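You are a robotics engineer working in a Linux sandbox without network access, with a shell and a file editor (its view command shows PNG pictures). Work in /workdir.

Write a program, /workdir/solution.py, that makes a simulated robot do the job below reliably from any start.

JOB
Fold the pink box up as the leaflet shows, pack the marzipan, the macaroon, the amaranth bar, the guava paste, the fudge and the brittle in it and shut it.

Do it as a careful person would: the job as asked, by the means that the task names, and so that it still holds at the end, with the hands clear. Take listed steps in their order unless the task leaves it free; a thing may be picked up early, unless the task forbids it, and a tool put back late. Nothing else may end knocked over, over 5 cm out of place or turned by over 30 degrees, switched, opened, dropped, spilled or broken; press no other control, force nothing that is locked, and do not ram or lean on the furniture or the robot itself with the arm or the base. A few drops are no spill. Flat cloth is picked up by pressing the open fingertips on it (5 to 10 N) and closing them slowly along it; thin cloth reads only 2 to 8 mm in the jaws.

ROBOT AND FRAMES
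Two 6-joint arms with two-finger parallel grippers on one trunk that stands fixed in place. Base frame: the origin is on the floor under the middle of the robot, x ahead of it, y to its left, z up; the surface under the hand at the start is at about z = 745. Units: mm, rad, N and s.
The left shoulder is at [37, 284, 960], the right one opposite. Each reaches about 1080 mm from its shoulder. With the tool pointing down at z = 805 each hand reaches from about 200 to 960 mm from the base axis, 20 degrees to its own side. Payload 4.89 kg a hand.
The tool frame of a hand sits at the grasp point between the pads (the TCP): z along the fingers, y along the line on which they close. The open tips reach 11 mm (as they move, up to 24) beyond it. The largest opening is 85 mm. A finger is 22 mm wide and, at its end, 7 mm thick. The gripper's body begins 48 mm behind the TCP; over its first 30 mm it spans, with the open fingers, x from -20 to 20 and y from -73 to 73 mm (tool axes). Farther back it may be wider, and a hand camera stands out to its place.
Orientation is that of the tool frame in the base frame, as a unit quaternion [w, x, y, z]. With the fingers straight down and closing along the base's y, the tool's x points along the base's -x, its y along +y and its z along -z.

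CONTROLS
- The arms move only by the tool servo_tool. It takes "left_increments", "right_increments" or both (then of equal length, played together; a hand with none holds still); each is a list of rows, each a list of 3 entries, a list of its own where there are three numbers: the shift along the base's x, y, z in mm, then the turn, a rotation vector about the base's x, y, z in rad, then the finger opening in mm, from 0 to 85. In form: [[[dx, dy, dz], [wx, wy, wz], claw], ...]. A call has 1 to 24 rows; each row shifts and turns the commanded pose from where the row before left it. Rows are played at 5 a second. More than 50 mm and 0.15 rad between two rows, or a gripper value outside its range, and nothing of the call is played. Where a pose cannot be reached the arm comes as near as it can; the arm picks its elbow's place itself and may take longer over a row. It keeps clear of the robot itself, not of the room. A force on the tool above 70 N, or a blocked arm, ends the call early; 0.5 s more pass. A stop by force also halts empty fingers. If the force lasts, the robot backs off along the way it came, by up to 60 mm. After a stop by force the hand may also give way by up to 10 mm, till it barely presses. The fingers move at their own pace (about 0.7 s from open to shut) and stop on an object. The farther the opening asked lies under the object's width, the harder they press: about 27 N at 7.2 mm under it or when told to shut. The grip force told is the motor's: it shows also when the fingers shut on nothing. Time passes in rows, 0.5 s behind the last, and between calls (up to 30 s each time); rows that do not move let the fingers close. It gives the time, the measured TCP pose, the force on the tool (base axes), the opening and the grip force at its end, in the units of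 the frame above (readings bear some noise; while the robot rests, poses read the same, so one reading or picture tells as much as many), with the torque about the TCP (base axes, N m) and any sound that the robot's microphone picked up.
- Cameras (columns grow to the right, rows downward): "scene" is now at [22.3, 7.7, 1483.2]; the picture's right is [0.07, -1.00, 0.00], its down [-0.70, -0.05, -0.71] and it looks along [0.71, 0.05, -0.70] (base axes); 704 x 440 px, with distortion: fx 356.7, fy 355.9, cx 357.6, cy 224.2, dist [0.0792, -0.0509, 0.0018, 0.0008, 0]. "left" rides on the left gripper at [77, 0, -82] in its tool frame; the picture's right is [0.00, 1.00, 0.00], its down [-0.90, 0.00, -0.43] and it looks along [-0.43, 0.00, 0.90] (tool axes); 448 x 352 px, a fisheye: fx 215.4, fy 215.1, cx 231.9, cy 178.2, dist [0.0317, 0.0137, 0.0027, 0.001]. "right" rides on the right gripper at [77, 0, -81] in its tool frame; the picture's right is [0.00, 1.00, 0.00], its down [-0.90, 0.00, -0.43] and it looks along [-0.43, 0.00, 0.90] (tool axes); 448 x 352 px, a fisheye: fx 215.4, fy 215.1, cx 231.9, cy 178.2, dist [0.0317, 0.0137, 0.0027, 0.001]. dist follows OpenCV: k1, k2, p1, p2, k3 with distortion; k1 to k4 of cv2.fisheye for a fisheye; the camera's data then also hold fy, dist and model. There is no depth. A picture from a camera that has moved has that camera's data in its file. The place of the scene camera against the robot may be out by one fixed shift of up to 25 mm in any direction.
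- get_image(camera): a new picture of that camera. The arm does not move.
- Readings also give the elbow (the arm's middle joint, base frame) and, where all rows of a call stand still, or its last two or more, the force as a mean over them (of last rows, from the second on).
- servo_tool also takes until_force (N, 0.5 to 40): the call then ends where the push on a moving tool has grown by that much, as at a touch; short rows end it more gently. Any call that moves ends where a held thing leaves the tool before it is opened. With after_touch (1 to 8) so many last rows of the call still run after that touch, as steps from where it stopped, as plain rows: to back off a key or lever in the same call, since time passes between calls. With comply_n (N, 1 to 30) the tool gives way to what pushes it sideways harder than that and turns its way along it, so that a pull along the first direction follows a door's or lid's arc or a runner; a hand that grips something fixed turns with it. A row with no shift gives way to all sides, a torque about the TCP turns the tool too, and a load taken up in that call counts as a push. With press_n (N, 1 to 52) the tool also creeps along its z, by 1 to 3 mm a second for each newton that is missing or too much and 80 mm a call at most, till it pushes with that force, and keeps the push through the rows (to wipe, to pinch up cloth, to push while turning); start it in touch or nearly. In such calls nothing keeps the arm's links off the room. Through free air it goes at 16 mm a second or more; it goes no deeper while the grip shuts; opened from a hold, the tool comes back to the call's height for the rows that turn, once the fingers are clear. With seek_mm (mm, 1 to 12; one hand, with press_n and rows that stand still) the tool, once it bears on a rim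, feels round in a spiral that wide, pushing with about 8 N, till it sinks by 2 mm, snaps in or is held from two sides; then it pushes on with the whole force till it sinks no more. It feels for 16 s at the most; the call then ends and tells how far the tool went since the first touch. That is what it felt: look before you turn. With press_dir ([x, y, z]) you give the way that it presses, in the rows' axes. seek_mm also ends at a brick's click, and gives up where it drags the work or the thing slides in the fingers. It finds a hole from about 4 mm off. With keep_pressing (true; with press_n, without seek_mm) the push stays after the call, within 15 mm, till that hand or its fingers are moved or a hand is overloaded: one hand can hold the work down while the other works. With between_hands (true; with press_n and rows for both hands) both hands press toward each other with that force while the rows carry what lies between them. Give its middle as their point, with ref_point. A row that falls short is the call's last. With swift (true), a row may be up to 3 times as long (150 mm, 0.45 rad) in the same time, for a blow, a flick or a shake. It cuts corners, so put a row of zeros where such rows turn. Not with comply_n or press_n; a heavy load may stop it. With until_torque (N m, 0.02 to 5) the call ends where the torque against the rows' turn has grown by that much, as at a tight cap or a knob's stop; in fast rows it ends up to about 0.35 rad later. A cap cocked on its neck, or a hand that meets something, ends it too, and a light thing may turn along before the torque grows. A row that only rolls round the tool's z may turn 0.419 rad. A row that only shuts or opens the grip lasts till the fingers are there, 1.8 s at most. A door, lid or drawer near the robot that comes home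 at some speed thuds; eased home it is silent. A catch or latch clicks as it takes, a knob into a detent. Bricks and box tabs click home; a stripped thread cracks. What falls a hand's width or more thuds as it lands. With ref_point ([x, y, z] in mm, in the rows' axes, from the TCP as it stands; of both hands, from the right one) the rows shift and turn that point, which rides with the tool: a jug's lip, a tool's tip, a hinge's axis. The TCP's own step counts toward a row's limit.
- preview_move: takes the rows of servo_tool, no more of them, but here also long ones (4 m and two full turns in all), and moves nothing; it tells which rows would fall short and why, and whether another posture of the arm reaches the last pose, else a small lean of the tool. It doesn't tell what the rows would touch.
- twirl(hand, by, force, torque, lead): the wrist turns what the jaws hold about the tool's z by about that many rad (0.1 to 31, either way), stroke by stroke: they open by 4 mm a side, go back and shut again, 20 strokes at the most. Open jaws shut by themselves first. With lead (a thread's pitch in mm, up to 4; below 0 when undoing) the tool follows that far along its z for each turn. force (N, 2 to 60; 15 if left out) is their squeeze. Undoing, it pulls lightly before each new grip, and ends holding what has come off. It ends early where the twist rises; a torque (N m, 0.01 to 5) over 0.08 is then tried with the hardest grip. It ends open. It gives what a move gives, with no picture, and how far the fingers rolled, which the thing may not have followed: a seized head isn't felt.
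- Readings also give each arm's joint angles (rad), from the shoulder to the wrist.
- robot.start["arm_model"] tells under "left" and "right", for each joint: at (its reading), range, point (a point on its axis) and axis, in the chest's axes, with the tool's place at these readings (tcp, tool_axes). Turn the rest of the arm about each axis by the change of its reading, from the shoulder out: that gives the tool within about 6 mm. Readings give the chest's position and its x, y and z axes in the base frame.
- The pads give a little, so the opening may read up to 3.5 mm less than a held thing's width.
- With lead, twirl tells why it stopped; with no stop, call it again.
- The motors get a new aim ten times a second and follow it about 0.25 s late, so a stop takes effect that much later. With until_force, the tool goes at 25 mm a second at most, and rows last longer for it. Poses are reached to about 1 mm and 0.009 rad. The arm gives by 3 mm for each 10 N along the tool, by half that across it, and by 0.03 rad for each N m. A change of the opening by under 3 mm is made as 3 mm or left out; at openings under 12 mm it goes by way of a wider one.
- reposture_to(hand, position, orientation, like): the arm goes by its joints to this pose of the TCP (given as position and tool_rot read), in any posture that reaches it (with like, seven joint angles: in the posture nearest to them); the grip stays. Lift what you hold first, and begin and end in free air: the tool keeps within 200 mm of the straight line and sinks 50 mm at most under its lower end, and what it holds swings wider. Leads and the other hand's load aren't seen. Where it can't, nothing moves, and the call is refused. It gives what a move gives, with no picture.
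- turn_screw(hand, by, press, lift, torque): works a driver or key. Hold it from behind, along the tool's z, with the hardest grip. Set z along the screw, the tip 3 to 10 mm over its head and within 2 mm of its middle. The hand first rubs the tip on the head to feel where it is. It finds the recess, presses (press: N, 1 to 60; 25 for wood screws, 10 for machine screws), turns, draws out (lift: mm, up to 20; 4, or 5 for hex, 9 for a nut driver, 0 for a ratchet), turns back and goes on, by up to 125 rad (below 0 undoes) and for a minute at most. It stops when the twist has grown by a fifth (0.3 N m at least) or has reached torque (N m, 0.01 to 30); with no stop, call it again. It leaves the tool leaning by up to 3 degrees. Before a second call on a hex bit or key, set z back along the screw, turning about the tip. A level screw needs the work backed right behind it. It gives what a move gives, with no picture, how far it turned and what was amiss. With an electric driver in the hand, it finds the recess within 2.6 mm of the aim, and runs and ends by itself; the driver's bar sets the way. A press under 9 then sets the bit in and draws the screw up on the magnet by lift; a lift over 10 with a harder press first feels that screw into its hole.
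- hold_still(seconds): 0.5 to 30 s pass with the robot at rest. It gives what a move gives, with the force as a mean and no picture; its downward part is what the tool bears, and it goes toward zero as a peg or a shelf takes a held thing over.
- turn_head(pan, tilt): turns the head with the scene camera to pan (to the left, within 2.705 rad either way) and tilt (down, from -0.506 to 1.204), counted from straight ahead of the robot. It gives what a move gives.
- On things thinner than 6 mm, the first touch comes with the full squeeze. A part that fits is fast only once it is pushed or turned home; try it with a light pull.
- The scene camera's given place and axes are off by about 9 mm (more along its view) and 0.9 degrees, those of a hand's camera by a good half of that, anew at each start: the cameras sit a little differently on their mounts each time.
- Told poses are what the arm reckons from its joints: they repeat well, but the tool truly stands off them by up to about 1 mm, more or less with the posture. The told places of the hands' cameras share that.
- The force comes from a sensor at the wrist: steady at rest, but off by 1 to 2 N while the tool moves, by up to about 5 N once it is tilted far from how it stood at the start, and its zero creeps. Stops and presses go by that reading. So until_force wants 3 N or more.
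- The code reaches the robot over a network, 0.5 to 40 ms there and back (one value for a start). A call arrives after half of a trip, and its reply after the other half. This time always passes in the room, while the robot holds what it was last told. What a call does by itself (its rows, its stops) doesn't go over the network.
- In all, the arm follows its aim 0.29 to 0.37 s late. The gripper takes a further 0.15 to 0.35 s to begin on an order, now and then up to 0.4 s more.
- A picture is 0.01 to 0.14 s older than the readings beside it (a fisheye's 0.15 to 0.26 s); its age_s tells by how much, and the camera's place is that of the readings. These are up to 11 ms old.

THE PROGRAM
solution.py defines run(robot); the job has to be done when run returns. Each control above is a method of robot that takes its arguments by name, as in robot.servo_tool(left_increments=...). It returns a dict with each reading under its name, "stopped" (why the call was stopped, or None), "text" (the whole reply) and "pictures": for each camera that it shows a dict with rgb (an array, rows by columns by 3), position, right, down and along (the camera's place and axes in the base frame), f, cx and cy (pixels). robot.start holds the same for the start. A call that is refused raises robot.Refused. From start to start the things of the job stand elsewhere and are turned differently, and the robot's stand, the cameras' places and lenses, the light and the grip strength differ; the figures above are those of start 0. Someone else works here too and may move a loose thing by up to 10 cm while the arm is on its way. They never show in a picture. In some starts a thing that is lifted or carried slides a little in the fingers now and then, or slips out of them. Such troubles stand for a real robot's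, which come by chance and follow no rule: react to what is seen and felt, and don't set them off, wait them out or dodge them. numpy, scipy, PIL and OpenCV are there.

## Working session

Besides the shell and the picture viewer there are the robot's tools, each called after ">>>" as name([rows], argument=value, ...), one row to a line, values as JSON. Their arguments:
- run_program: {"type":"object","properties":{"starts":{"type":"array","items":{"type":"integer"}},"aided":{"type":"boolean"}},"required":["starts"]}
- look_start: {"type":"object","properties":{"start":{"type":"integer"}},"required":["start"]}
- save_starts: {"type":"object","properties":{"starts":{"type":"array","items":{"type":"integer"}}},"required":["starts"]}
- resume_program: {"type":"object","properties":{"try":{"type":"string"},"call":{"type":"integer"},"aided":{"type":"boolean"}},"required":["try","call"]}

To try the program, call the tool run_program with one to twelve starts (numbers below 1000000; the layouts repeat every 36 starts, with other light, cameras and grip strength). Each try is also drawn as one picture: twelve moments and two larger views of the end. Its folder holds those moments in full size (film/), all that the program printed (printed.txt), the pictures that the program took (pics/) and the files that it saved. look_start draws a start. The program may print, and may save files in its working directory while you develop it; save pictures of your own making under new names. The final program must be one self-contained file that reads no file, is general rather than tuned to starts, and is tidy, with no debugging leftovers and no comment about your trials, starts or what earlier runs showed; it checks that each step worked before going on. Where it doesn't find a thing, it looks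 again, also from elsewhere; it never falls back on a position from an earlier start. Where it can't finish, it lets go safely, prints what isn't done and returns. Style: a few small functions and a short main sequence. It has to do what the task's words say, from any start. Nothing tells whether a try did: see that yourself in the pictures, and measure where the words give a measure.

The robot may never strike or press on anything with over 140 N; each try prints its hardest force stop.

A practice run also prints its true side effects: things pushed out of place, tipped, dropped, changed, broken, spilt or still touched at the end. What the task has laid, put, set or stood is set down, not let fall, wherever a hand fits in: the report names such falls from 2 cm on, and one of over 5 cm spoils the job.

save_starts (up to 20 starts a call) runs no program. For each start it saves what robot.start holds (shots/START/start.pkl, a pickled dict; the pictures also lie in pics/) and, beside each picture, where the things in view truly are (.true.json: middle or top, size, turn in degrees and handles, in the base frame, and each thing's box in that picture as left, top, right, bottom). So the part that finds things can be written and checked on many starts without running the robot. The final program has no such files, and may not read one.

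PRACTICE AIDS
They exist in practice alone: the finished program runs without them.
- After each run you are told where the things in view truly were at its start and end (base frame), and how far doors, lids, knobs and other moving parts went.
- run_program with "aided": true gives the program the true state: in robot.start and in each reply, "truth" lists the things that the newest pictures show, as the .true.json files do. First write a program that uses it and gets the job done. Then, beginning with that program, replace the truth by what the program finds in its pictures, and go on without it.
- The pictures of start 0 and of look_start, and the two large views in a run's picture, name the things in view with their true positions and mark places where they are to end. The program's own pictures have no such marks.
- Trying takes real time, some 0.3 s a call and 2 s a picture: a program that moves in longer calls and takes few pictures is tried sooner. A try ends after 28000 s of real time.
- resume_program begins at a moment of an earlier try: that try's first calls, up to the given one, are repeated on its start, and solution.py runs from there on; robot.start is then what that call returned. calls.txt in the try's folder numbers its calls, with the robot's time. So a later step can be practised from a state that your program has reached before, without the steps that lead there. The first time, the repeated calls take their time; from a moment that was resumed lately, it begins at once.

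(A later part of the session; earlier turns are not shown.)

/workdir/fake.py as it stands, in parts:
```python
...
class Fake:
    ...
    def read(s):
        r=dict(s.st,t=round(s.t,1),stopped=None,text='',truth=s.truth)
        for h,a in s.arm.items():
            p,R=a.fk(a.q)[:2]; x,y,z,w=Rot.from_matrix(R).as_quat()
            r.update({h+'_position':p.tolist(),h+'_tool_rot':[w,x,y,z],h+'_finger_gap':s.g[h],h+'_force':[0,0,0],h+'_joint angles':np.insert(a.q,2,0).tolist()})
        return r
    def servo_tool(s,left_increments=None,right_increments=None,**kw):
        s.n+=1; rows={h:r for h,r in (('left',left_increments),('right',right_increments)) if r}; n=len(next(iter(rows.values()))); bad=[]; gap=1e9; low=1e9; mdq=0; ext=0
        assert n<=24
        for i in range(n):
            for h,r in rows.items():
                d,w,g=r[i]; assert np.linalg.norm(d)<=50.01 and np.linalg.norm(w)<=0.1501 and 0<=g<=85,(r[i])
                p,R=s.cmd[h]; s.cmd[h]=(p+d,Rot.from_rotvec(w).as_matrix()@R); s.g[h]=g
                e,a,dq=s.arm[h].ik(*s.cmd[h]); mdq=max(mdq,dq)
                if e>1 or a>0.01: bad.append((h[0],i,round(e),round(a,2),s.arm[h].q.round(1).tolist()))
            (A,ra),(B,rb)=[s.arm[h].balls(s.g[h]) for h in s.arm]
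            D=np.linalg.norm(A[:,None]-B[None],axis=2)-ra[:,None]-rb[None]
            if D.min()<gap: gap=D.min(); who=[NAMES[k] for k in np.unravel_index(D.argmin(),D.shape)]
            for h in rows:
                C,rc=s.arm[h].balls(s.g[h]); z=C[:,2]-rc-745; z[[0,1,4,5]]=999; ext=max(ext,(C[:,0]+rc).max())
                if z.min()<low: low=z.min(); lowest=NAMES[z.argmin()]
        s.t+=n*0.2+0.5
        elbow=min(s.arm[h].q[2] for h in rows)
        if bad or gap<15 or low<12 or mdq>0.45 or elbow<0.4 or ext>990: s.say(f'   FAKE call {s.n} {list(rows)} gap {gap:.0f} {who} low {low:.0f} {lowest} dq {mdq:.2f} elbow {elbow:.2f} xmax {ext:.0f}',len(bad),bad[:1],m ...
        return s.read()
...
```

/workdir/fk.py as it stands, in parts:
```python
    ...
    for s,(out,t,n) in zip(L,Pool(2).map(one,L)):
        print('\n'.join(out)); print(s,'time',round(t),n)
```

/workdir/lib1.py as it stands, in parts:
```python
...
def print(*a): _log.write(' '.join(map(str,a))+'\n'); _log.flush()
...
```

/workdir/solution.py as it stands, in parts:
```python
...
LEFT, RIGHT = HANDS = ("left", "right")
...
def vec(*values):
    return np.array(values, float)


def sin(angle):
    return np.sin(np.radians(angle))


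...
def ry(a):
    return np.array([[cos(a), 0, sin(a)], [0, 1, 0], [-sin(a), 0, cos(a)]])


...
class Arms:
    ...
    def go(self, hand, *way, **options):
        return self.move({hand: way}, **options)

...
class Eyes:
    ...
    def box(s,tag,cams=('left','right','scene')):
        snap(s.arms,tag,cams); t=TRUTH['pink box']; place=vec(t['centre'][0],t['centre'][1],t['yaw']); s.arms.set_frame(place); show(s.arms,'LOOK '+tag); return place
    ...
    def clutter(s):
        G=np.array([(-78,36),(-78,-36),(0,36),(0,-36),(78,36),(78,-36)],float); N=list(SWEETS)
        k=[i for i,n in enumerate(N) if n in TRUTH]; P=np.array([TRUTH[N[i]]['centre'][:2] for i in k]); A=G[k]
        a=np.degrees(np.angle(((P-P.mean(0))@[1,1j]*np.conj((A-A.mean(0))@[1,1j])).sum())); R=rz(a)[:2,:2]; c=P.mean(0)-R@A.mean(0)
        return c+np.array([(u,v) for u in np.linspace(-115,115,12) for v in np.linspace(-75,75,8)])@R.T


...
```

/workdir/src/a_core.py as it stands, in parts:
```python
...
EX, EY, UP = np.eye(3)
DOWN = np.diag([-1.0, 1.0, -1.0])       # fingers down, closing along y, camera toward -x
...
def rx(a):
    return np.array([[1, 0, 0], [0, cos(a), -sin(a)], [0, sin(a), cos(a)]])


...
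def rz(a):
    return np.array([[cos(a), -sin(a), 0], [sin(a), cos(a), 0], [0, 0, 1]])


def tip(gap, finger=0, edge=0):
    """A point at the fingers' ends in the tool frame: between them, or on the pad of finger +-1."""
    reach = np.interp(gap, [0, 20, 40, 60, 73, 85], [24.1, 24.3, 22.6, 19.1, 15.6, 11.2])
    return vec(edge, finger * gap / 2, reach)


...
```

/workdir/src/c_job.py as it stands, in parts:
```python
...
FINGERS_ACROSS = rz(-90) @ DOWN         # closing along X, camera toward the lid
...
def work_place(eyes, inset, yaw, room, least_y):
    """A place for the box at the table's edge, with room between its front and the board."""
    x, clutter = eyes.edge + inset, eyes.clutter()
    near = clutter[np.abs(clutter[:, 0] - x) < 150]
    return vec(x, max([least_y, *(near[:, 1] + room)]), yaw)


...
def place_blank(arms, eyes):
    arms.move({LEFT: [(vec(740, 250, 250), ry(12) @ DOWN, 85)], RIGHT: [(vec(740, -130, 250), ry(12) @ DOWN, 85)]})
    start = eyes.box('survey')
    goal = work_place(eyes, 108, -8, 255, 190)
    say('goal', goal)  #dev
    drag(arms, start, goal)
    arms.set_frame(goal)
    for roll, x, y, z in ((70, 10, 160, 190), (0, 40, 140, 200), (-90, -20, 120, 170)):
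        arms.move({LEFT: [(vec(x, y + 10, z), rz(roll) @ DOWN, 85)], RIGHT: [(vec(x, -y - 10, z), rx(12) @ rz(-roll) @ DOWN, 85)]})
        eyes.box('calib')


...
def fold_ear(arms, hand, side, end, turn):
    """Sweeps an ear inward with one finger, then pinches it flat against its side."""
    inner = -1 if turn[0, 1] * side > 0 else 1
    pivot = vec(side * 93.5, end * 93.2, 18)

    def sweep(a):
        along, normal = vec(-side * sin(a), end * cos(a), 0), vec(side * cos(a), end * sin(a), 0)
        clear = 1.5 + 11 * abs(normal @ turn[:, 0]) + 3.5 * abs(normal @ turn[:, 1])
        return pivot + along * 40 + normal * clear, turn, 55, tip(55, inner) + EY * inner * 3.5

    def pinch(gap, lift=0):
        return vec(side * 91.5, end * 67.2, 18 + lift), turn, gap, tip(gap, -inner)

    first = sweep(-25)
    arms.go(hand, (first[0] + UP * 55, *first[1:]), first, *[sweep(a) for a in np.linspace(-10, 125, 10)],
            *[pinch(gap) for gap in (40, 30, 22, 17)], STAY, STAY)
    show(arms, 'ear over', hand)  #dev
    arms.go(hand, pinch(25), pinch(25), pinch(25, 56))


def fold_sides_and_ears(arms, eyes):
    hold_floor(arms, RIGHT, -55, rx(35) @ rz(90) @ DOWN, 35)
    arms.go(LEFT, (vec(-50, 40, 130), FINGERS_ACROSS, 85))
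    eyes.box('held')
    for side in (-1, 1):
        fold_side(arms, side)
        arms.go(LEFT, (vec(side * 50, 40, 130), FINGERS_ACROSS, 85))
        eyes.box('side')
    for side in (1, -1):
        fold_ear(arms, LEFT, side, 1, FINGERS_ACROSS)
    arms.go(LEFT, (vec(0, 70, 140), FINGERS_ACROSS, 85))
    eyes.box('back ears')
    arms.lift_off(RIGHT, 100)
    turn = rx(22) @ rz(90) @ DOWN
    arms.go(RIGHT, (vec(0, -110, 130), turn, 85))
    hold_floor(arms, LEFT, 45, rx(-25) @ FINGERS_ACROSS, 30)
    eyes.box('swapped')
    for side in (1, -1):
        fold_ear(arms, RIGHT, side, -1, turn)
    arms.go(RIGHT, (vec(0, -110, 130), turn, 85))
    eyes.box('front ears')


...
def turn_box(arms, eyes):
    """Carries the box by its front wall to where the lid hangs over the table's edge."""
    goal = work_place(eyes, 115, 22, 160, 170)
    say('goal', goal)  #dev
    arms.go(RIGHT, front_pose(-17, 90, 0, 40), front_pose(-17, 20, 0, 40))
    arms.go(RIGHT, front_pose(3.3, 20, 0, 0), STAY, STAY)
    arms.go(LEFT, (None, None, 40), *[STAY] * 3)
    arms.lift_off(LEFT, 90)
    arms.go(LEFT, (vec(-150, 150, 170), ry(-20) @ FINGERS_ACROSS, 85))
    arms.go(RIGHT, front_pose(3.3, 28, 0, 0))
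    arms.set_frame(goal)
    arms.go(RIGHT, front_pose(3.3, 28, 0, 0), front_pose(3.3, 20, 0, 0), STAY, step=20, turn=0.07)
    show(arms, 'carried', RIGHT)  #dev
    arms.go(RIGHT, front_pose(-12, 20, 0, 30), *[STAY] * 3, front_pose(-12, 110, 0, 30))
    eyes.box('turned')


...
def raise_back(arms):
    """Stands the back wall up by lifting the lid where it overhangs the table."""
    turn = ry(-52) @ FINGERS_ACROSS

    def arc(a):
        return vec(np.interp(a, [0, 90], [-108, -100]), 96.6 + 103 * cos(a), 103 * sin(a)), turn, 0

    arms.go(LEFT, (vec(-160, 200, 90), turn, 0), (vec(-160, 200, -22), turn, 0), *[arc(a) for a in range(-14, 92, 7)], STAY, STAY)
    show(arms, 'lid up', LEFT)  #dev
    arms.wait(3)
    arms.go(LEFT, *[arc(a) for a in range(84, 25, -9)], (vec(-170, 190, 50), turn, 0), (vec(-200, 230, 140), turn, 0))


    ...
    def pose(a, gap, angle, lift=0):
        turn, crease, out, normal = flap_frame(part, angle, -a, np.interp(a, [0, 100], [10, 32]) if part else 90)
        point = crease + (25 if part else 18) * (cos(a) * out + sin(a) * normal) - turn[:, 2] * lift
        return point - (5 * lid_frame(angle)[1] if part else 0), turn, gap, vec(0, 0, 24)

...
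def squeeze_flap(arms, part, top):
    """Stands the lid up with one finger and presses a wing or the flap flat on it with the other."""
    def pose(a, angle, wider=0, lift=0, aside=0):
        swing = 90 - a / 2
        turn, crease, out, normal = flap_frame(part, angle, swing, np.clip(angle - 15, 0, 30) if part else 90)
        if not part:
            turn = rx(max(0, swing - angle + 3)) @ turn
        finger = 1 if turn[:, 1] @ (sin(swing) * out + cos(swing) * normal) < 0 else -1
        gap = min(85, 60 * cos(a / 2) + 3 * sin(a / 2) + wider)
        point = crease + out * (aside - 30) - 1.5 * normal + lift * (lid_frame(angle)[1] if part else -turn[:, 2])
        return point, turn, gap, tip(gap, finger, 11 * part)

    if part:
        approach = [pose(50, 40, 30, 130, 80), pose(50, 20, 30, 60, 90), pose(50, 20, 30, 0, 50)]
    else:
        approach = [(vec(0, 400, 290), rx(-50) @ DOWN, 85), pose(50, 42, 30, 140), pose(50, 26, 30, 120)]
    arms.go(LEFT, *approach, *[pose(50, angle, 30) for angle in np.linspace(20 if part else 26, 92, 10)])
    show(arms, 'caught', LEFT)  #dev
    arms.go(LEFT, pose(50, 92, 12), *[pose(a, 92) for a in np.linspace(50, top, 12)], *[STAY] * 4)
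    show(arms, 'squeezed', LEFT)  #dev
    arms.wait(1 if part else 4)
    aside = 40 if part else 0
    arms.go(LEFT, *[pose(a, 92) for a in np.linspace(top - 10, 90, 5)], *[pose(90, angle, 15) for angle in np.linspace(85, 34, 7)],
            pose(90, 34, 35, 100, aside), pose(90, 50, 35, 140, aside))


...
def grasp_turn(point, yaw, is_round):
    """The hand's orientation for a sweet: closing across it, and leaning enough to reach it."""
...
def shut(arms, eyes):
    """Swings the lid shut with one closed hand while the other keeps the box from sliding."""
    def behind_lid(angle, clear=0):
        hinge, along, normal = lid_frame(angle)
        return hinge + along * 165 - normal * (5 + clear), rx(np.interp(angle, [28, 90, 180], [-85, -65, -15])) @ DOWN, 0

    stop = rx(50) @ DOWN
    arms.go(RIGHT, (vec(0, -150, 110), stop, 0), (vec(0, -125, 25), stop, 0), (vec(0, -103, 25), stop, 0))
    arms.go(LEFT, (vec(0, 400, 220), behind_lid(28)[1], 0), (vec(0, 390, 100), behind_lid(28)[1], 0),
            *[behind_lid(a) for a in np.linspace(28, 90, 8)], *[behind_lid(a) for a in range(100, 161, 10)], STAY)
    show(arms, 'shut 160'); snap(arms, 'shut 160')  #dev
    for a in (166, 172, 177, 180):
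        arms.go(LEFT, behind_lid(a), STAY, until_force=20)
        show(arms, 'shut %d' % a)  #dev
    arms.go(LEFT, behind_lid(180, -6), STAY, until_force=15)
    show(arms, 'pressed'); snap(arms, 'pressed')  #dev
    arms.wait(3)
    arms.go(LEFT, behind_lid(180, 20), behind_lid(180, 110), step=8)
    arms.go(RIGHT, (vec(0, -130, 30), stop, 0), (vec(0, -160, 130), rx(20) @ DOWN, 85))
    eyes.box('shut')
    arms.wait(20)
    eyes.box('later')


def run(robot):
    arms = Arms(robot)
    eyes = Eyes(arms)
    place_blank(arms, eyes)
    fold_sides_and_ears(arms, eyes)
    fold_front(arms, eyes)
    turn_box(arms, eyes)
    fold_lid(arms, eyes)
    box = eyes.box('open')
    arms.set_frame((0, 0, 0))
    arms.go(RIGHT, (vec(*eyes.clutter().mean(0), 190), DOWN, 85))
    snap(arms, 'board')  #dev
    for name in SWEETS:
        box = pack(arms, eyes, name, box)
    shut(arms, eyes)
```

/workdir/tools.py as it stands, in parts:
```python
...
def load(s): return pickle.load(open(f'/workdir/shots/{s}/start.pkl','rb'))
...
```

```bash
cd /workdir; python3 - <<'E'
s=open('src/c_job.py').read()
s=s.replace("((70, 10, 160, 190), (0, 40, 140, 200), (-90, -20, 120, 170))","((0, 40, 140, 200), (70, 10, 160, 190), (-90, -20, 120, 170))")
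s=s.replace("work_place(eyes, 108, -8, 255, 190)","work_place(eyes, 104, -15, 255, 190)")
s=s.replace("""        return pivot + along * 40 + normal * clear, turn, 55, tip(55, inner) + EY * inner * 3.5
""","""        gap = np.interp(a, [0, 80], [16, 55])
        return pivot + along * 40 + normal * clear, turn, gap, tip(gap, inner) + EY * inner * 3.5
""")
s=s.replace("first = sweep(-25)","first = sweep(-20)").replace("np.linspace(-10, 125, 10)","np.linspace(-7, 125, 10)")
s=s.replace("turn = rx(22) @ rz(90) @ DOWN","turn = rx(27) @ rz(90) @ DOWN")
s=s.replace("work_place(eyes, 115, 22, 160, 170)","work_place(eyes, 112, np.interp(eyes.edge, [580, 680], [22, 40]), 165, 170)")
open('src/c_job.py','w').write(s)
s=open('fake.py').read()
s=s.replace("if bad or gap<15 or low<12 or mdq>0.45 or elbow<0.4 or ext>990","if bad or gap<15 or low<-30 or mdq>0.8 or elbow<0.3 or ext>1030").replace("round(a,2)","float(round(a,2))")
open('fake.py','w').write(s)
E
cat > mk <<'E'
#!/bin/bash
cd /workdir; cat src/a_core.py src/b_see${1}.py src/c_job.py src/z_dev.py > solution.py
E
chmod +x mk; ./mk _aided; time python3 fk.py 2>&1 | cut -c1-250 | grep -v " time "
```

```text
2 after "LOOK twisted" FAKE call 94 ['left'] gap 242 ['tip', 'knuckle'] low 8 cam dq 0.72 elbow 2.59 xmax 590 8 [('l', 8, 2, 0.0, [-0.6, -0.3, 2.9, 3.3, 0.8, 0.3])] ('l', 11, 51, 0.1)
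2 after "squeezed" FAKE call 97 ['left'] gap 72 ['knuckle', 'w2'] low 74 cam dq 0.78 elbow 2.86 xmax 692 2 [('l', 22, 21, 0.04, [-0.9, -0.1, 2.9, 2.9, 0.3, -0.8])] ('l', 22, 21, 0.04)
2 after "LOOK twisted" FAKE call 113 ['left'] gap 167 ['tip', 'knuckle'] low 58 link dq 0.87 elbow 2.07 xmax 699 0 []
2 after "squeezed" FAKE call 116 ['left'] gap 109 ['tip', 'body3'] low 77 w1 dq 1.02 elbow 2.21 xmax 776 0 []
2 after "LOOK packed brittle" FAKE call 174 ['right'] gap 353 ['tip', 'knuckle'] low -159 w1 dq 1.71 elbow 0.03 xmax 957 6 [('r', 3, 175, 0.37, [0.3, 1.5, 0.0, 1.1, 0.9, -0.5])] ('r', 8, 209, 2.76)
2 after "pressed" FAKE call 182 ['right'] gap 177 ['cam', 'tip'] low -212 w1 dq 1.95 elbow 0.03 xmax 863 24 [('r', 0, 221, 2.9, [0.1, 2.0, 0.0, -1.2, 0.6, -0.5])] ('r', 2, 458, 2.39)
3 after "LOOK open" FAKE call 119 ['right'] gap 359 ['tip', 'link'] low 56 link dq 0.34 elbow 0.03 xmax 978 1 [('r', 7, 165, 0.35, [0.2, 1.4, 0.0, 1.1, 1.6, 0.2])] ('r', 7, 165, 0.35)

5 after "lid up" FAKE call 88 ['left'] gap 117 ['tip', 'knuckle'] low 51 knuckle dq 0.22 elbow 2.86 xmax 564 1 [('l', 11, 7, 0.01, [0.1, 0.3, 2.9, 4.0, 1.9, -1.3])] ('l', 11, 7, 0.01)
5 after "LOOK back" FAKE call 89 ['left'] gap 236 ['tip', 'knuckle'] low 106 link dq 0.26 elbow 2.54 xmax 506 2 [('l', 0, 9, 0.02, [0.0, 0.1, 2.9, 3.8, 1.8, -1.2])] ('l', 0, 9, 0.02)
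5 after "LOOK open" FAKE call 119 ['right'] gap 357 ['tip', 'link'] low -130 block dq 0.81 elbow 0.03 xmax 932 2 [('r', 5, 162, 0.33, [0.3, 1.5, 0.0, 1.1, 1.5, 0.3])] ('r', 6, 455, 1.41)
5 after "LOOK open" FAKE call 120 ['right'] gap 526 ['tip', 'tip'] low -159 w1 dq 2.25 elbow 0.03 xmax 852 14 [('r', 0, 555, 2.19, [0.3, 0.5, 2.3, -1.2, 1.5, 0.3])] ('r', 0, 555, 2.19)
5 after "LOOK open" FAKE call 121 ['right'] gap 485 ['tip', 'w2'] low -159 w1 dq 2.22 elbow 0.03 xmax 850 22 [('r', 0, 656, 1.46, [0.2, 2.0, 0.0, -1.2, 1.0, 0.1])] ('r', 18, 903, 3.1)
5 after "LOOK open" FAKE call 122 ['right'] gap 489 ['tip', 'w2'] low -159 w1 dq 0.22 elbow 0.03 xmax 760 1 [('r', 0, 877, 3.14, [0.5, 2.0, 0.0, -1.2, 3.0, 0.4])] ('r', 0, 877, 3.14)
5 after "LOOK open" FAKE call 123 ['right'] gap 465 ['tip', 'w2'] low -159 w1 dq 0.52 elbow 0.03 xmax 810 24 [('r', 0, 889, 3.1, [0.5, 2.0, 0.0, -1.2, 3.0, 0.0])] ('r', 2, 910, 3.14)
5 after "LOOK open" FAKE call 124 ['right'] gap 384 ['tip', 'w2'] low -159 w1 dq 0.19 elbow 0.03 xmax 788 17 [('r', 0, 1122, 1.44, [0.5, 2.0, 0.0, -1.2, 2.3, 3.0])] ('r', 16, 1417, 1.22)
5 after "LOOK open" FAKE call 125 ['right'] gap 367 ['tip', 'w2'] low -159 w1 dq 0.01 elbow 0.03 xmax 651 13 [('r', 0, 1438, 1.28, [0.8, 2.0, 0.0, -1.2, 3.0, 3.1])] ('r', 12, 1692, 2.45)
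5 after "LOOK open" FAKE call 126 ['right'] gap 364 ['tip', 'w2'] low -159 w1 dq 0.52 elbow 0.03 xmax 775 24 [('r', 0, 1704, 2.51, [0.8, 2.0, 0.0, -1.2, 3.0, 3.1])] ('r', 9, 1806, 3.09)
5 after "LOOK open" FAKE call 127 ['right'] gap 418 ['tip', 'cam'] low -159 w1 dq 0.18 elbow 0.03 xmax 714 2 [('r', 0, 1871, 1.03, [0.6, 2.0, 0.0, -1.2, 1.8, 1.6])] ('r', 1, 1872, 1.04)
5 after "down marzipan" FAKE call 128 ['right'] gap 435 ['tip', 'w2'] low -159 w1 dq 0.12 elbow 0.03 xmax 725 4 [('r', 0, 1872, 1.07, [0.6, 2.0, 0.0, -1.2, 1.8, 1.9])] ('r', 2, 1869, 1.11)
5 after "down marzipan" FAKE call 129 ['right'] gap 384 ['tip', 'cam'] low -159 w1 dq 0.23 elbow 0.03 xmax 745 24 [('r', 0, 1874, 1.19, [0.6, 2.0, 0.0, -1.2, 1.6, 1.9])] ('r', 23, 2090, 2.19)
5 after "down marzipan" FAKE call 130 ['right'] gap 403 ['tip', 'w2'] low -159 w1 dq 0.25 elbow 0.03 xmax 686 3 [('r', 0, 2094, 2.28, [0.7, 2.0, 0.0, -1.2, 2.3, -0.2])] ('r', 2, 2102, 2.65)
5 after "LOOK packed marzipan" FAKE call 131 ['right'] gap 373 ['tip', 'tip'] low -179 cam dq 0.85 elbow 0.03 xmax 766 20 [('r', 0, 2106, 2.92, [0.7, 2.0, 0.0, -1.2, 2.3, 0.5])] ('r', 19, 2335, 3.13)
5 after "LOOK packed marzipan" FAKE call 132 ['right'] gap 383 ['tip', 'w2'] low -162 cam dq 0.14 elbow 0.03 xmax 688 15 [('r', 0, 2354, 3.13, [0.8, 2.0, 0.0, -1.2, 3.0, -2.3])] ('r', 10, 2543, 3.11)
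5 after "LOOK packed marzipan" FAKE call 133 ['right'] gap 407 ['tip', 'w2'] low -159 w1 dq 0.00 elbow 0.03 xmax 688 1 [('r', 0, 2539, 3.03, [0.7, 2.0, 0.0, -1.2, 3.0, -3.1])] ('r', 0, 2539, 3.03)
5 after "LOOK packed marzipan" FAKE call 134 ['right'] gap 408 ['tip', 'w2'] low -159 w1 dq 0.00 elbow 0.03 xmax 702 15 [('r', 0, 2555, 3.03, [0.7, 2.0, 0.0, -1.2, 3.0, -3.1])] ('r', 14, 2795, 2.97)
5 after "LOOK packed marzipan" FAKE call 135 ['right'] gap 392 ['tip', 'w2'] low -159 w1 dq 0.01 elbow 0.03 xmax 700 13 [('r', 0, 2813, 2.98, [0.7, 2.0, 0.0, -1.2, 3.0, -3.1])] ('r', 12, 3035, 3.09)
5 after "LOOK packed marzipan" FAKE call 136 ['right'] gap 383 ['tip', 'w2'] low -165 cam dq 0.62 elbow 0.03 xmax 665 13 [('r', 0, 3052, 3.11, [0.7, 2.0, 0.0, -1.2, 3.0, -3.1])] ('r', 12, 3251, 3.04)
5 after "LOOK packed marzipan" FAKE call 137 ['right'] gap 372 ['tip', 'w2'] low -159 w1 dq 0.00 elbow 0.03 xmax 652 23 [('r', 0, 3261, 3.04, [0.8, 2.0, 0.0, -1.2, 3.0, -3.1])] ('r', 22, 3452, 3.0)
5 after "down macaroon" FAKE call 138 ['right'] gap 372 ['tip', 'w2'] low -159 w1 dq 0.00 elbow 0.03 xmax 631 4 [('r', 0, 3452, 3.0, [0.8, 2.0, 0.0, -1.2, 3.0, -3.1])] ('r', 0, 3452, 3.0)
5 after "down macaroon" FAKE call 139 ['right'] gap 366 ['tip', 'w2'] low -159 w1 dq 0.00 elbow 0.03 xmax 631 18 [('r', 0, 3468, 3.0, [0.8, 2.0, 0.0, -1.2, 3.0, -3.1])] ('r', 16, 3739, 3.09)
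5 after "LOOK packed macaroon" FAKE call 140 ['right'] gap 366 ['tip', 'w2'] low -179 cam dq 1.20 elbow 0.03 xmax 650 13 [('r', 0, 3765, 3.1, [0.8, 2.0, 0.0, -1.2, 3.0, -3.1])] ('r', 2, 3816, 3.13)
5 after "LOOK packed macaroon" FAKE call 141 ['right'] gap 379 ['tip', 'w2'] low -169 cam dq 0.21 elbow 0.03 xmax 662 14 [('r', 0, 4104, 2.19, [0.8, 2.0, 0.0, -1.2, 3.0, -2.2])] ('r', 10, 4389, 2.45)
5 after "LOOK packed macaroon" FAKE call 142 ['right'] gap 388 ['tip', 'w2'] low -159 w1 dq 0.00 elbow 0.03 xmax 662 1 [('r', 0, 4361, 2.45, [0.7, 2.0, 0.0, -1.2, 3.0, -3.1])] ('r', 0, 4361, 2.45)
5 after "LOOK packed macaroon" FAKE call 143 ['right'] gap 388 ['tip', 'w2'] low -159 w1 dq 0.05 elbow 0.03 xmax 675 15 [('r', 0, 4384, 2.49, [0.7, 2.0, 0.0, -1.2, 3.0, -3.1])] ('r', 14, 4705, 3.14)
5 after "LOOK packed macaroon" FAKE call 144 ['right'] gap 395 ['tip', 'w2'] low -178 cam dq 0.77 elbow 0.03 xmax 721 13 [('r', 0, 4730, 3.14, [0.7, 2.0, 0.0, -1.2, 3.0, -2.9])] ('r', 12, 5000, 2.54)
5 after "LOOK packed macaroon" FAKE call 145 ['right'] gap 375 ['tip', 'w2'] low -179 cam dq 1.08 elbow 0.03 xmax 703 22 [('r', 0, 5021, 2.59, [0.7, 2.0, 0.0, -1.2, 2.8, 1.2])] ('r', 21, 5294, 2.65)
5 after "LOOK packed macaroon" FAKE call 146 ['right'] gap 368 ['tip', 'w2'] low -159 w1 dq 0.00 elbow 0.03 xmax 636 24 [('r', 0, 5304, 2.61, [0.8, 2.0, 0.0, -1.2, 3.0, -3.1])] ('r', 23, 5543, 1.94)
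5 after "LOOK packed macaroon" FAKE call 147 ['right'] gap 367 ['tip', 'w2'] low -159 w1 dq 0.00 elbow 0.03 xmax 620 8 [('r', 0, 5554, 1.92, [0.8, 2.0, 0.0, -1.2, 3.0, -3.1])] ('r', 2, 5574, 1.89)
5 after "down amaranth bar" FAKE call 148 ['right'] gap 368 ['tip', 'w2'] low -159 w1 dq 0.00 elbow 0.03 xmax 620 4 [('r', 0, 5563, 1.89, [0.8, 2.0, 0.0, -1.2, 3.0, -3.1])] ('r', 0, 5563, 1.89)
5 after "down amaranth bar" FAKE call 149 ['right'] gap 364 ['tip', 'w2'] low -159 w1 dq 0.00 elbow 0.03 xmax 619 18 [('r', 0, 5585, 1.87, [0.8, 2.0, 0.0, -1.2, 3.0, -3.1])] ('r', 16, 5851, 2.16)
5 after "LOOK packed amaranth bar" FAKE call 150 ['right'] gap 364 ['tip', 'w2'] low -159 w1 dq 0.12 elbow 0.03 xmax 628 13 [('r', 0, 5873, 2.21, [0.8, 2.0, 0.0, -1.2, 3.0, -3.1])] ('r', 12, 6150, 3.11)
5 after "LOOK packed amaranth bar" FAKE call 151 ['right'] gap 375 ['tip', 'w2'] low -159 w1 dq 0.12 elbow 0.03 xmax 662 15 [('r', 0, 6174, 3.12, [0.8, 2.0, 0.0, -1.2, 3.0, -3.1])] ('r', 0, 6174, 3.12)
5 after "LOOK packed amaranth bar" FAKE call 152 ['right'] gap 388 ['tip', 'w2'] low -159 w1 dq 0.00 elbow 0.03 xmax 662 1 [('r', 0, 6403, 2.16, [0.7, 2.0, 0.0, -1.2, 3.0, -3.1])] ('r', 0, 6403, 2.16)
5 after "LOOK packed amaranth bar" FAKE call 153 ['right'] gap 389 ['tip', 'w2'] low -159 w1 dq 0.00 elbow 0.03 xmax 674 15 [('r', 0, 6424, 2.1, [0.7, 2.0, 0.0, -1.2, 3.0, -3.1])] ('r', 14, 6716, 1.74)
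5 after "LOOK packed amaranth bar" FAKE call 154 ['right'] gap 383 ['tip', 'w2'] low -159 w1 dq 0.00 elbow 0.03 xmax 673 13 [('r', 0, 6736, 1.75, [0.7, 2.0, 0.0, -1.2, 3.0, -3.1])] ('r', 12, 6979, 2.35)
5 after "LOOK packed amaranth bar" FAKE call 155 ['right'] gap 377 ['tip', 'w2'] low -159 w1 dq 0.03 elbow 0.03 xmax 652 13 [('r', 0, 6996, 2.44, [0.8, 2.0, 0.0, -1.2, 3.0, -3.1])] ('r', 8, 7139, 3.14)
5 after "LOOK packed amaranth bar" FAKE call 156 ['right'] gap 371 ['tip', 'w2'] low -159 w1 dq 0.00 elbow 0.03 xmax 647 24 [('r', 0, 7221, 2.76, [0.8, 2.0, 0.0, -1.2, 3.0, -3.1])] ('r', 0, 7221, 2.76)
5 after "LOOK packed amaranth bar" FAKE call 157 ['right'] gap 371 ['tip', 'w2'] low -159 w1 dq 0.00 elbow 0.03 xmax 631 5 [('r', 0, 7428, 1.9, [0.8, 2.0, 0.0, -1.2, 3.0, -3.1])] ('r', 0, 7428, 1.9)
5 after "down guava paste" FAKE call 158 ['right'] gap 372 ['tip', 'w2'] low -159 w1 dq 0.00 elbow 0.03 xmax 632 4 [('r', 0, 7421, 1.9, [0.8, 2.0, 0.0, -1.2, 3.0, -3.1])] ('r', 0, 7421, 1.9)
5 after "down guava paste" FAKE call 159 ['right'] gap 367 ['tip', 'w2'] low -159 w1 dq 0.00 elbow 0.03 xmax 631 18 [('r', 0, 7438, 1.86, [0.8, 2.0, 0.0, -1.2, 3.0, -3.1])] ('r', 16, 7710, 2.0)
5 after "LOOK packed guava paste" FAKE call 160 ['right'] gap 368 ['tip', 'w2'] low -159 w1 dq 0.00 elbow 0.03 xmax 634 13 [('r', 0, 7739, 2.04, [0.8, 2.0, 0.0, -1.2, 3.0, -3.1])] ('r', 12, 8096, 2.83)
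5 after "LOOK packed guava paste" FAKE call 161 ['right'] gap 373 ['tip', 'w2'] low -159 w1 dq 0.27 elbow 0.03 xmax 658 16 [('r', 0, 8124, 2.91, [0.8, 2.0, 0.0, -1.2, 3.0, -3.1])] ('r', 12, 8462, 2.4)
5 after "LOOK packed guava paste" FAKE call 162 ['right'] gap 386 ['tip', 'w2'] low -159 w1 dq 0.00 elbow 0.03 xmax 658 1 [('r', 0, 8435, 2.4, [0.8, 2.0, 0.0, -1.2, 3.0, -3.1])] ('r', 0, 8435, 2.4)
5 after "LOOK packed guava paste" FAKE call 163 ['right'] gap 386 ['tip', 'w2'] low -159 w1 dq 0.00 elbow 0.03 xmax 666 15 [('r', 0, 8462, 2.33, [0.8, 2.0, 0.0, -1.2, 3.0, -3.1])] ('r', 14, 8831, 1.82)
5 after "LOOK packed guava paste" FAKE call 164 ['right'] gap 381 ['tip', 'w2'] low -159 w1 dq 0.00 elbow 0.03 xmax 665 14 [('r', 0, 8854, 1.82, [0.7, 2.0, 0.0, -1.2, 3.0, -3.1])] ('r', 13, 9158, 2.37)
5 after "LOOK packed guava paste" FAKE call 165 ['right'] gap 377 ['tip', 'w2'] low -159 w1 dq 0.14 elbow 0.03 xmax 649 14 [('r', 0, 9179, 2.44, [0.8, 2.0, 0.0, -1.2, 3.0, -3.1])] ('r', 9, 9369, 3.12)
5 after "LOOK packed guava paste" FAKE call 166 ['right'] gap 373 ['tip', 'w2'] low -159 w1 dq 0.00 elbow 0.03 xmax 645 24 [('r', 0, 9464, 2.75, [0.8, 2.0, 0.0, -1.2, 3.0, -3.1])] ('r', 23, 9691, 2.02)
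5 after "LOOK packed guava paste" FAKE call 167 ['right'] gap 372 ['tip', 'w2'] low -159 w1 dq 0.00 elbow 0.03 xmax 634 8 [('r', 0, 9701, 1.99, [0.8, 2.0, 0.0, -1.2, 3.0, -3.1])] ('r', 4, 9740, 1.92)
5 after "down fudge" FAKE call 168 ['right'] gap 372 ['tip', 'w2'] low -159 w1 dq 0.00 elbow 0.03 xmax 632 4 [('r', 0, 9739, 1.92, [0.8, 2.0, 0.0, -1.2, 3.0, -3.1])] ('r', 0, 9739, 1.92)
5 after "down fudge" FAKE call 169 ['right'] gap 368 ['tip', 'w2'] low -159 w1 dq 0.00 elbow 0.03 xmax 631 20 [('r', 0, 9760, 1.9, [0.8, 2.0, 0.0, -1.2, 3.0, -3.1])] ('r', 13, 10039, 2.14)
5 after "LOOK packed fudge" FAKE call 170 ['right'] gap 369 ['tip', 'w2'] low -159 w1 dq 0.04 elbow 0.03 xmax 637 13 [('r', 0, 10054, 2.16, [0.8, 2.0, 0.0, -1.2, 3.0, -3.1])] ('r', 12, 10383, 2.94)
5 after "LOOK packed fudge" FAKE call 171 ['right'] gap 375 ['tip', 'w2'] low -159 w1 dq 0.15 elbow 0.03 xmax 659 15 [('r', 0, 10410, 3.06, [0.8, 2.0, 0.0, -1.2, 3.0, -2.9])] ('r', 11, 10718, 2.38)
5 after "LOOK packed fudge" FAKE call 172 ['right'] gap 387 ['tip', 'w2'] low -159 w1 dq 0.00 elbow 0.03 xmax 659 1 [('r', 0, 10690, 2.38, [0.8, 2.0, 0.0, -1.2, 3.0, -3.1])] ('r', 0, 10690, 2.38)
5 after "LOOK packed fudge" FAKE call 173 ['right'] gap 387 ['tip', 'w2'] low -159 w1 dq 0.00 elbow 0.03 xmax 669 15 [('r', 0, 10715, 2.32, [0.8, 2.0, 0.0, -1.2, 3.0, -3.1])] ('r', 14, 11058, 1.85)
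5 after "LOOK packed fudge" FAKE call 174 ['right'] gap 384 ['tip', 'w2'] low -159 w1 dq 0.00 elbow 0.03 xmax 668 14 [('r', 0, 11077, 1.85, [0.7, 2.0, 0.0, -1.2, 3.0, -3.1])] ('r', 13, 11325, 2.38)
5 after "LOOK packed fudge" FAKE call 175 ['right'] gap 379 ['tip', 'w2'] low -159 w1 dq 0.13 elbow 0.03 xmax 654 14 [('r', 0, 11341, 2.45, [0.8, 2.0, 0.0, -1.2, 3.0, -3.1])] ('r', 9, 11493, 3.13)
5 after "LOOK packed fudge" FAKE call 176 ['right'] gap 375 ['tip', 'w2'] low -159 w1 dq 0.00 elbow 0.03 xmax 650 24 [('r', 0, 11569, 2.76, [0.8, 2.0, 0.0, -1.2, 3.0, -3.1])] ('r', 0, 11569, 2.76)
5 after "LOOK packed fudge" FAKE call 177 ['right'] gap 375 ['tip', 'w2'] low -159 w1 dq 0.00 elbow 0.03 xmax 638 5 [('r', 0, 11777, 1.98, [0.8, 2.0, 0.0, -1.2, 3.0, -3.1])] ('r', 1, 11786, 1.96)
5 after "down brittle" FAKE call 178 ['right'] gap 375 ['tip', 'w2'] low -159 w1 dq 0.00 elbow 0.03 xmax 637 4 [('r', 0, 11784, 1.96, [0.8, 2.0, 0.0, -1.2, 3.0, -3.1])] ('r', 0, 11784, 1.96)
5 after "down brittle" FAKE call 179 ['right'] gap 370 ['tip', 'w2'] low -159 w1 dq 0.00 elbow 0.03 xmax 637 20 [('r', 0, 11801, 1.93, [0.8, 2.0, 0.0, -1.2, 3.0, -3.1])] ('r', 18, 12072, 2.13)
5 after "LOOK packed brittle" FAKE call 180 ['right'] gap 371 ['tip', 'w2'] low -159 w1 dq 0.01 elbow 0.03 xmax 637 22 [('r', 0, 12086, 2.21, [0.8, 2.0, 0.0, -1.2, 3.0, -3.1])] ('r', 11, 12230, 3.1)
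5 after "pressed" FAKE call 188 ['right'] gap 246 ['tip', 'w1'] low -159 w1 dq 0.00 elbow 0.03 xmax 635 23 [('r', 0, 12300, 2.38, [0.8, 2.0, 0.0, -1.2, 3.0, -3.1])] ('r', 22, 12548, 1.72)
6 after "LOOK twisted" FAKE call 113 ['left'] gap 167 ['tip', 'knuckle'] low 58 link dq 0.87 elbow 2.20 xmax 674 0 []
6 after "LOOK packed brittle" FAKE call 174 ['right'] gap 353 ['tip', 'knuckle'] low 30 knuckle dq 0.50 elbow 0.33 xmax 978 1 [('r', 5, 69, 0.16, [0.2, 1.5, 0.0, 1.0, 0.8, -0.6])] ('r', 5, 69, 0.16)

8 after "LOOK twisted" FAKE call 113 ['left'] gap 167 ['tip', 'knuckle'] low 58 link dq 0.99 elbow 2.22 xmax 672 0 []
9 after "LOOK twisted" FAKE call 113 ['left'] gap 167 ['tip', 'knuckle'] low 58 link dq 1.03 elbow 2.22 xmax 671 0 []






16 after "lid up" FAKE call 88 ['left'] gap 117 ['tip', 'knuckle'] low 51 knuckle dq 0.22 elbow 2.86 xmax 565 1 [('l', 11, 8, 0.02, [0.1, 0.3, 2.9, 4.0, 1.9, -1.3])] ('l', 11, 8, 0.02)
16 after "LOOK back" FAKE call 89 ['left'] gap 236 ['tip', 'knuckle'] low 105 link dq 0.26 elbow 2.53 xmax 507 2 [('l', 0, 9, 0.02, [-0.0, 0.1, 2.9, 3.8, 1.8, -1.2])] ('l', 0, 9, 0.02)


19 after "LOOK twisted" FAKE call 113 ['left'] gap 167 ['tip', 'knuckle'] low 58 link dq 0.84 elbow 2.20 xmax 674 0 []
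19 after "LOOK open" FAKE call 119 ['right'] gap 357 ['tip', 'link'] low 157 link dq 0.20 elbow 0.29 xmax 947 0 []
19 after "LOOK packed brittle" FAKE call 174 ['right'] gap 353 ['tip', 'knuckle'] low 30 knuckle dq 0.50 elbow 0.38 xmax 977 1 [('r', 5, 35, 0.08, [0.2, 1.5, 0.0, 1.0, 0.8, -0.5])] ('r', 5, 35, 0.08)
20 after "lid up" FAKE call 88 ['left'] gap 117 ['tip', 'knuckle'] low 51 knuckle dq 0.27 elbow 2.86 xmax 565 2 [('l', 10, 14, 0.03, [-0.1, 0.6, 2.9, 4.4, 1.8, -1.4])] ('l', 11, 45, 0.09)
20 after "LOOK back" FAKE call 89 ['left'] gap 254 ['tip', 'knuckle'] low 83 link dq 0.32 elbow 2.54 xmax 485 4 [('l', 0, 49, 0.09, [-0.3, 0.1, 2.9, 3.9, 1.7, -1.4])] ('l', 0, 49, 0.09)
21 after "LOOK front raised" FAKE call 51 ['right'] gap 37 ['block', 'cam'] low 97 link dq 0.14 elbow 0.28 xmax 744 0 []
21 after "LOOK twisted" FAKE call 114 ['left'] gap 113 ['tip', 'w3'] low 176 link dq 0.82 elbow 2.03 xmax 719 0 []
21 after "pressed" FAKE call 182 ['right'] gap 25 ['link', 'link'] low 35 knuckle dq 0.13 elbow 0.28 xmax 947 0 []




26 after "LOOK twisted" FAKE call 113 ['left'] gap 167 ['tip', 'knuckle'] low 58 link dq 0.89 elbow 2.21 xmax 673 0 []
26 after "LOOK packed brittle" FAKE call 174 ['right'] gap 353 ['tip', 'knuckle'] low 30 knuckle dq 0.52 elbow 0.41 xmax 978 1 [('r', 5, 11, 0.02, [0.2, 1.4, 0.0, 1.0, 0.8, -0.5])] ('r', 5, 11, 0.02)
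27 after "LOOK twisted" FAKE call 113 ['left'] gap 167 ['tip', 'knuckle'] low 58 link dq 1.03 elbow 2.22 xmax 672 0 []
28 after "LOOK twisted" FAKE call 113 ['left'] gap 167 ['tip', 'knuckle'] low 58 link dq 0.87 elbow 2.20 xmax 674 0 []
28 after "LOOK packed brittle" FAKE call 174 ['right'] gap 353 ['tip', 'knuckle'] low 30 knuckle dq 0.50 elbow 0.33 xmax 978 1 [('r', 5, 70, 0.16, [0.2, 1.5, 0.0, 1.0, 0.8, -0.5])] ('r', 5, 70, 0.16)
29 after "LOOK twisted" FAKE call 113 ['left'] gap 167 ['tip', 'knuckle'] low 58 link dq 1.03 elbow 2.22 xmax 671 0 []
30 after "LOOK twisted" FAKE call 113 ['left'] gap 167 ['tip', 'knuckle'] low 58 link dq 1.03 elbow 2.22 xmax 671 0 []
31 after "LOOK open" FAKE call 119 ['right'] gap 360 ['tip', 'link'] low 153 link dq 0.35 elbow 0.03 xmax 1002 1 [('r', 10, 68, 0.13, [0.0, 1.3, 0.0, 1.2, 1.6, 0.0])] ('r', 10, 68, 0.13)
31 after "LOOK packed guava paste" FAKE call 157 ['right'] gap 705 ['tip', 'w2'] low 57 link dq 0.05 elbow 0.60 xmax 1034 0 []
31 after "LOOK packed guava paste" FAKE call 158 ['right'] gap 706 ['tip', 'w2'] low 57 link dq 0.00 elbow 0.60 xmax 1033 0 []
31 after "LOOK packed guava paste" FAKE call 159 ['right'] gap 705 ['tip', 'w2'] low 80 link dq 0.07 elbow 0.53 xmax 1033 0 []
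32 after "LOOK twisted" FAKE call 94 ['left'] gap 242 ['tip', 'knuckle'] low 8 cam dq 0.71 elbow 2.59 xmax 590 8 [('l', 8, 2, 0.0, [-0.6, -0.3, 2.9, 3.3, 0.8, 0.3])] ('l', 11, 51, 0.1)
32 after "squeezed" FAKE call 97 ['left'] gap 72 ['knuckle', 'w2'] low 74 cam dq 0.78 elbow 2.86 xmax 692 2 [('l', 22, 20, 0.04, [-0.9, -0.1, 2.9, 2.9, 0.3, -0.8])] ('l', 22, 20, 0.04)
32 after "LOOK twisted" FAKE call 113 ['left'] gap 167 ['tip', 'knuckle'] low 58 link dq 0.87 elbow 2.07 xmax 699 0 []
32 after "squeezed" FAKE call 116 ['left'] gap 109 ['tip', 'body3'] low 77 link dq 1.02 elbow 2.21 xmax 776 0 []
32 after "LOOK packed brittle" FAKE call 174 ['right'] gap 353 ['tip', 'knuckle'] low -159 w1 dq 1.71 elbow 0.03 xmax 957 6 [('r', 3, 176, 0.37, [0.3, 1.5, 0.0, 1.1, 0.9, -0.5])] ('r', 8, 210, 2.75)
32 after "pressed" FAKE call 182 ['right'] gap 177 ['cam', 'tip'] low -212 w1 dq 1.95 elbow 0.03 xmax 863 24 [('r', 0, 221, 2.9, [0.1, 2.0, 0.0, -1.2, 0.6, -0.5])] ('r', 2, 458, 2.39)


35 after "lid up" FAKE call 88 ['left'] gap 117 ['tip', 'knuckle'] low 51 knuckle dq 0.23 elbow 2.86 xmax 559 1 [('l', 11, 17, 0.03, [0.1, 0.3, 2.9, 4.1, 1.9, -1.3])] ('l', 11, 17, 0.03)
35 after "LOOK back" FAKE call 89 ['left'] gap 241 ['tip', 'knuckle'] low 100 link dq 0.27 elbow 2.56 xmax 493 3 [('l', 0, 20, 0.03, [-0.0, 0.1, 2.9, 3.8, 1.8, -1.2])] ('l', 0, 20, 0.03)
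real	0m53.425s
user	1m45.113s
sys	0m0.325s
```

```bash
cd /workdir; python3 - <<'E'
s=open('src/c_job.py').read()
s=s.replace("""(vec(-170, 190, 50), turn, 0), (vec(-200, 230, 140), turn, 0))""","""(vec(-140, 195, 35), turn, 0),
            (vec(-165, 215, 140), ry(-15) @ FINGERS_ACROSS, 0))""")
s=s.replace("""arms.go(LEFT, (vec(-160, 200, 90), turn, 0), (vec(-160, 200, -22), turn, 0),""","""arms.go(LEFT, (vec(-145, 200, 70), ry(-25) @ FINGERS_ACROSS, 0), (vec(-142, 200, -22), turn, 0),""")
s=s.replace("stop = rx(50) @ DOWN","stop = ry(-25) @ rx(35) @ DOWN")
s=s.replace("arms.go(RIGHT, (vec(*eyes.clutter().mean(0), 190), DOWN, 85))","middle = vec(*eyes.clutter().mean(0), 170); arms.go(RIGHT, (middle, grasp_turn(middle, 0, True), 85))")
s=s.replace("[pose(50, 40, 30, 130, 80), pose(50, 20, 30, 60, 90), pose(50, 20, 30, 0, 50)]","[pose(50, 40, 30, 120, 60), pose(50, 22, 30, 60, 70), pose(50, 20, 30, 0, 45)]")
open('src/c_job.py','w').write(s)
s=open('fk.py').read()
s=s.replace("print('\\n'.join(out)); print(s,'time',round(t),n)","[print(o) for o in out[:3]]")
open('fk.py','w').write(s)
E
./mk _aided; cat > scan.py <<'E'
import sys,os,copy,numpy as np
from fake import *
from multiprocessing import Pool
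def one(a):
    src=open('/workdir/solution.py').read(); d=f'/tmp/g{os.getpid()}/start0'; os.makedirs(d,exist_ok=True); os.chdir(d); G={}; exec(src,G); tag=['']
    G['show']=lambda a,t,h=None:tag.__setitem__(0,t.split('[')[0]); G['snap']=lambda *a:None
    f=Fake(0,list(a),lambda *a:None); rec={'left':[],'right':[]}
    for h in rec:
        def ik(p,R,o=f.arm[h].ik,h=h):
            r=o(p,R); rec[h].append((f.arm[h].q[2],r[2],tag[0],abs(np.sin(f.arm[h].q[4])))); return r
        f.arm[h].ik=ik
    arms=G['Arms'](f); eyes=G['Eyes'](arms); box=eyes.box('x')
    arms.go('left',((-150,150,170),G['FINGERS_ACROSS'],85))
    G['fold_lid'](arms,eyes); G['pack'](arms,eyes,'fudge',box); G['shut'](arms,eyes)
    L,R=rec['left'],rec['right']; m=lambda L,k,f:f(L,key=lambda r:r[k])
    return f"{a} L {m(L,0,min)[0]:.2f} {m(L,0,min)[2]:12} max {m(L,0,max)[0]:.2f} {m(L,0,max)[2]:13} dq {m(L,1,max)[1]:.2f} w2 {m(L,3,min)[3]:.2f} {m(L,3,min)[2]:13} R {m(R,0,min)[0]:.2f} {m(R,0,min)[2]}"
if __name__=='__main__':
    print('\n'.join(Pool(2).map(one,eval(sys.argv[1]))))
E
python3 scan.py "[(x,y,w) for x,y,W in ((692,170,(12,17,22)),(692,255,(10,15,20)),(742,170,(20,25,30)),(742,230,(20,25,30)),(792,170,(28,32,36)),(792,130,(32,36)),(792,210,(28,32))) for w in W]"
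```

```text
(692, 170, 12) L 0.61 LOOK twisted max 2.67 lid up        dq 0.46 w2 0.32 LOOK twisted  R 1.02 LOOK squeezed
(692, 170, 17) L 0.82 caught       max 2.66 lid up        dq 0.58 w2 0.25 LOOK twisted  R 1.04 LOOK squeezed
(692, 170, 22) L 0.91 caught       max 2.66 squeezed      dq 0.74 w2 0.19 LOOK twisted  R 1.01 pressed
(692, 255, 10) L 0.03 LOOK twisted max 2.86 caught        dq 3.37 w2 0.07 squeezed      R 0.61 LOOK squeezed
(692, 255, 15) L 0.48 LOOK twisted max 2.74 lid up        dq 0.47 w2 0.39 LOOK twisted  R 0.65 LOOK squeezed
(692, 255, 20) L 0.80 LOOK twisted max 2.74 lid up        dq 0.45 w2 0.34 LOOK twisted  R 0.68 LOOK squeezed
(742, 170, 20) L 0.54 caught       max 2.56 LOOK twisted  dq 0.74 w2 0.17 LOOK twisted  R 0.81 pressed
(742, 170, 25) L 0.67 caught       max 2.68 LOOK twisted  dq 0.75 w2 0.11 LOOK twisted  R 0.66 pressed
(742, 170, 30) L 0.79 caught       max 2.78 LOOK twisted  dq 1.01 w2 0.07 LOOK twisted  R 0.46 pressed
(742, 230, 20) L 0.57 caught       max 2.59 lid up        dq 0.56 w2 0.25 LOOK twisted  R 0.56 LOOK squeezed
(742, 230, 25) L 0.69 caught       max 2.58 LOOK twisted  dq 0.72 w2 0.19 LOOK twisted  R 0.41 pressed
(742, 230, 30) L 0.80 caught       max 2.69 LOOK twisted  dq 0.81 w2 0.13 LOOK twisted  R 0.03 pressed
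(792, 170, 28) L 0.28 caught       max 2.68 LOOK twisted  dq 0.81 w2 0.06 LOOK twisted  R 0.03 pressed
(792, 170, 32) L 0.46 caught       max 2.78 LOOK twisted  dq 0.85 w2 0.05 LOOK twisted  R 0.03 pressed
(792, 170, 36) L 0.60 caught       max 2.86 LOOK twisted  dq 0.80 w2 0.05 LOOK twisted  R 0.03 pressed
(792, 130, 32) L 0.43 caught       max 2.81 LOOK twisted  dq 0.74 w2 0.05 LOOK twisted  R 0.03 pressed
(792, 130, 36) L 0.57 caught       max 2.86 LOOK twisted  dq 1.45 w2 0.05 LOOK twisted  R 0.03 pressed
(792, 210, 28) L 0.31 caught       max 2.63 LOOK twisted  dq 0.72 w2 0.10 LOOK twisted  R 0.03 pressed
(792, 210, 32) L 0.47 caught       max 2.72 LOOK twisted  dq 0.81 w2 0.06 LOOK twisted  R 0.03 pressed
```

```bash
cd /workdir; python3 - <<'E'
s=open('src/c_job.py').read()
s=s.replace("turn = rx(max(0, swing - angle + 3)) @ turn","turn = rx(max(0, swing - angle + 22)) @ turn")
s=s.replace("""        return hinge + along * 165 - normal * (5 + clear), rx(np.interp(angle, [28, 90, 180], [-85, -65, -15])) @ DOWN, 0
""","""        clear += np.interp(angle, [28, 55], [12, 5])
        return hinge + along * 165 - normal * clear, rx(np.interp(angle, [28, 90, 180], [-68, -55, -15])) @ DOWN, 0
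""")
s=s.replace("(vec(0, -160, 130), rx(20) @ DOWN, 85))\n    eyes.box('shut')","(vec(-30, -140, 130), ry(-20) @ rx(15) @ DOWN, 85))\n    eyes.box('shut')")
s=s.replace("(vec(0, -150, 110), stop, 0), (vec(0, -125, 25), stop, 0), (vec(0, -103, 25), stop, 0)","(vec(-20, -135, 110), stop, 0), (vec(-20, -125, 25), stop, 0), (vec(-20, -104, 25), stop, 0)").replace("(vec(0, -130, 30), stop, 0)","(vec(-20, -130, 30), stop, 0)")
s=s.replace("stop = ry(-25) @ rx(35) @ DOWN","stop = rx(30) @ ry(-25) @ DOWN")
open('src/c_job.py','w').write(s)
E
./mk _aided; python3 scan.py "[(x,y,w) for x,y,W in ((692,170,(17,22)),(692,255,(17,22)),(742,170,(22,26)),(742,230,(22,26)),(792,170,(28,32)),(792,200,(30,32))) for w in W]"; python3 -c "
from tools import *
print(load(0)['arm_model']['left']['range'])"
```

```text
(692, 170, 17) L 0.82 caught       max 2.66 lid up        dq 0.40 w2 0.38 squeezed      R 1.04 LOOK squeezed
(692, 170, 22) L 0.91 caught       max 2.66 squeezed      dq 0.52 w2 0.34 LOOK twisted  R 1.06 LOOK squeezed
(692, 255, 17) L 0.63 LOOK twisted max 2.74 lid up        dq 0.46 w2 0.43 LOOK twisted  R 0.66 LOOK squeezed
(692, 255, 22) L 0.90 LOOK twisted max 2.74 lid up        dq 0.44 w2 0.40 LOOK twisted  R 0.69 LOOK squeezed
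(742, 170, 22) L 0.60 caught       max 2.61 LOOK twisted  dq 0.57 w2 0.30 LOOK twisted  R 0.86 LOOK squeezed
(742, 170, 26) L 0.70 caught       max 2.70 LOOK twisted  dq 0.59 w2 0.29 LOOK twisted  R 0.88 LOOK squeezed
(742, 230, 22) L 0.62 caught       max 2.58 lid up        dq 0.46 w2 0.35 LOOK twisted  R 0.57 LOOK squeezed
(742, 230, 26) L 0.71 caught       max 2.61 LOOK twisted  dq 0.55 w2 0.32 LOOK twisted  R 0.59 LOOK squeezed
(792, 170, 28) L 0.28 caught       max 2.68 LOOK twisted  dq 0.41 w2 0.29 LOOK twisted  R 0.63 LOOK squeezed
(792, 170, 32) L 0.46 caught       max 2.78 LOOK twisted  dq 0.53 w2 0.28 LOOK twisted  R 0.59 LOOK squeezed
(792, 200, 30) L 0.40 caught       max 2.69 LOOK twisted  dq 0.45 w2 0.29 LOOK twisted  R 0.46 LOOK squeezed
(792, 200, 32) L 0.47 caught       max 2.73 LOOK twisted  dq 0.46 w2 0.29 LOOK twisted  R 0.43 LOOK squeezed
[[-2.96706, 2.96706], [-1.65806, 1.95477], [0.0, 0.0], [0.03491, 2.86234], [-1.15192, 4.76475], [-2.96706, 2.96706], [-3.05433, 3.05433]]
```

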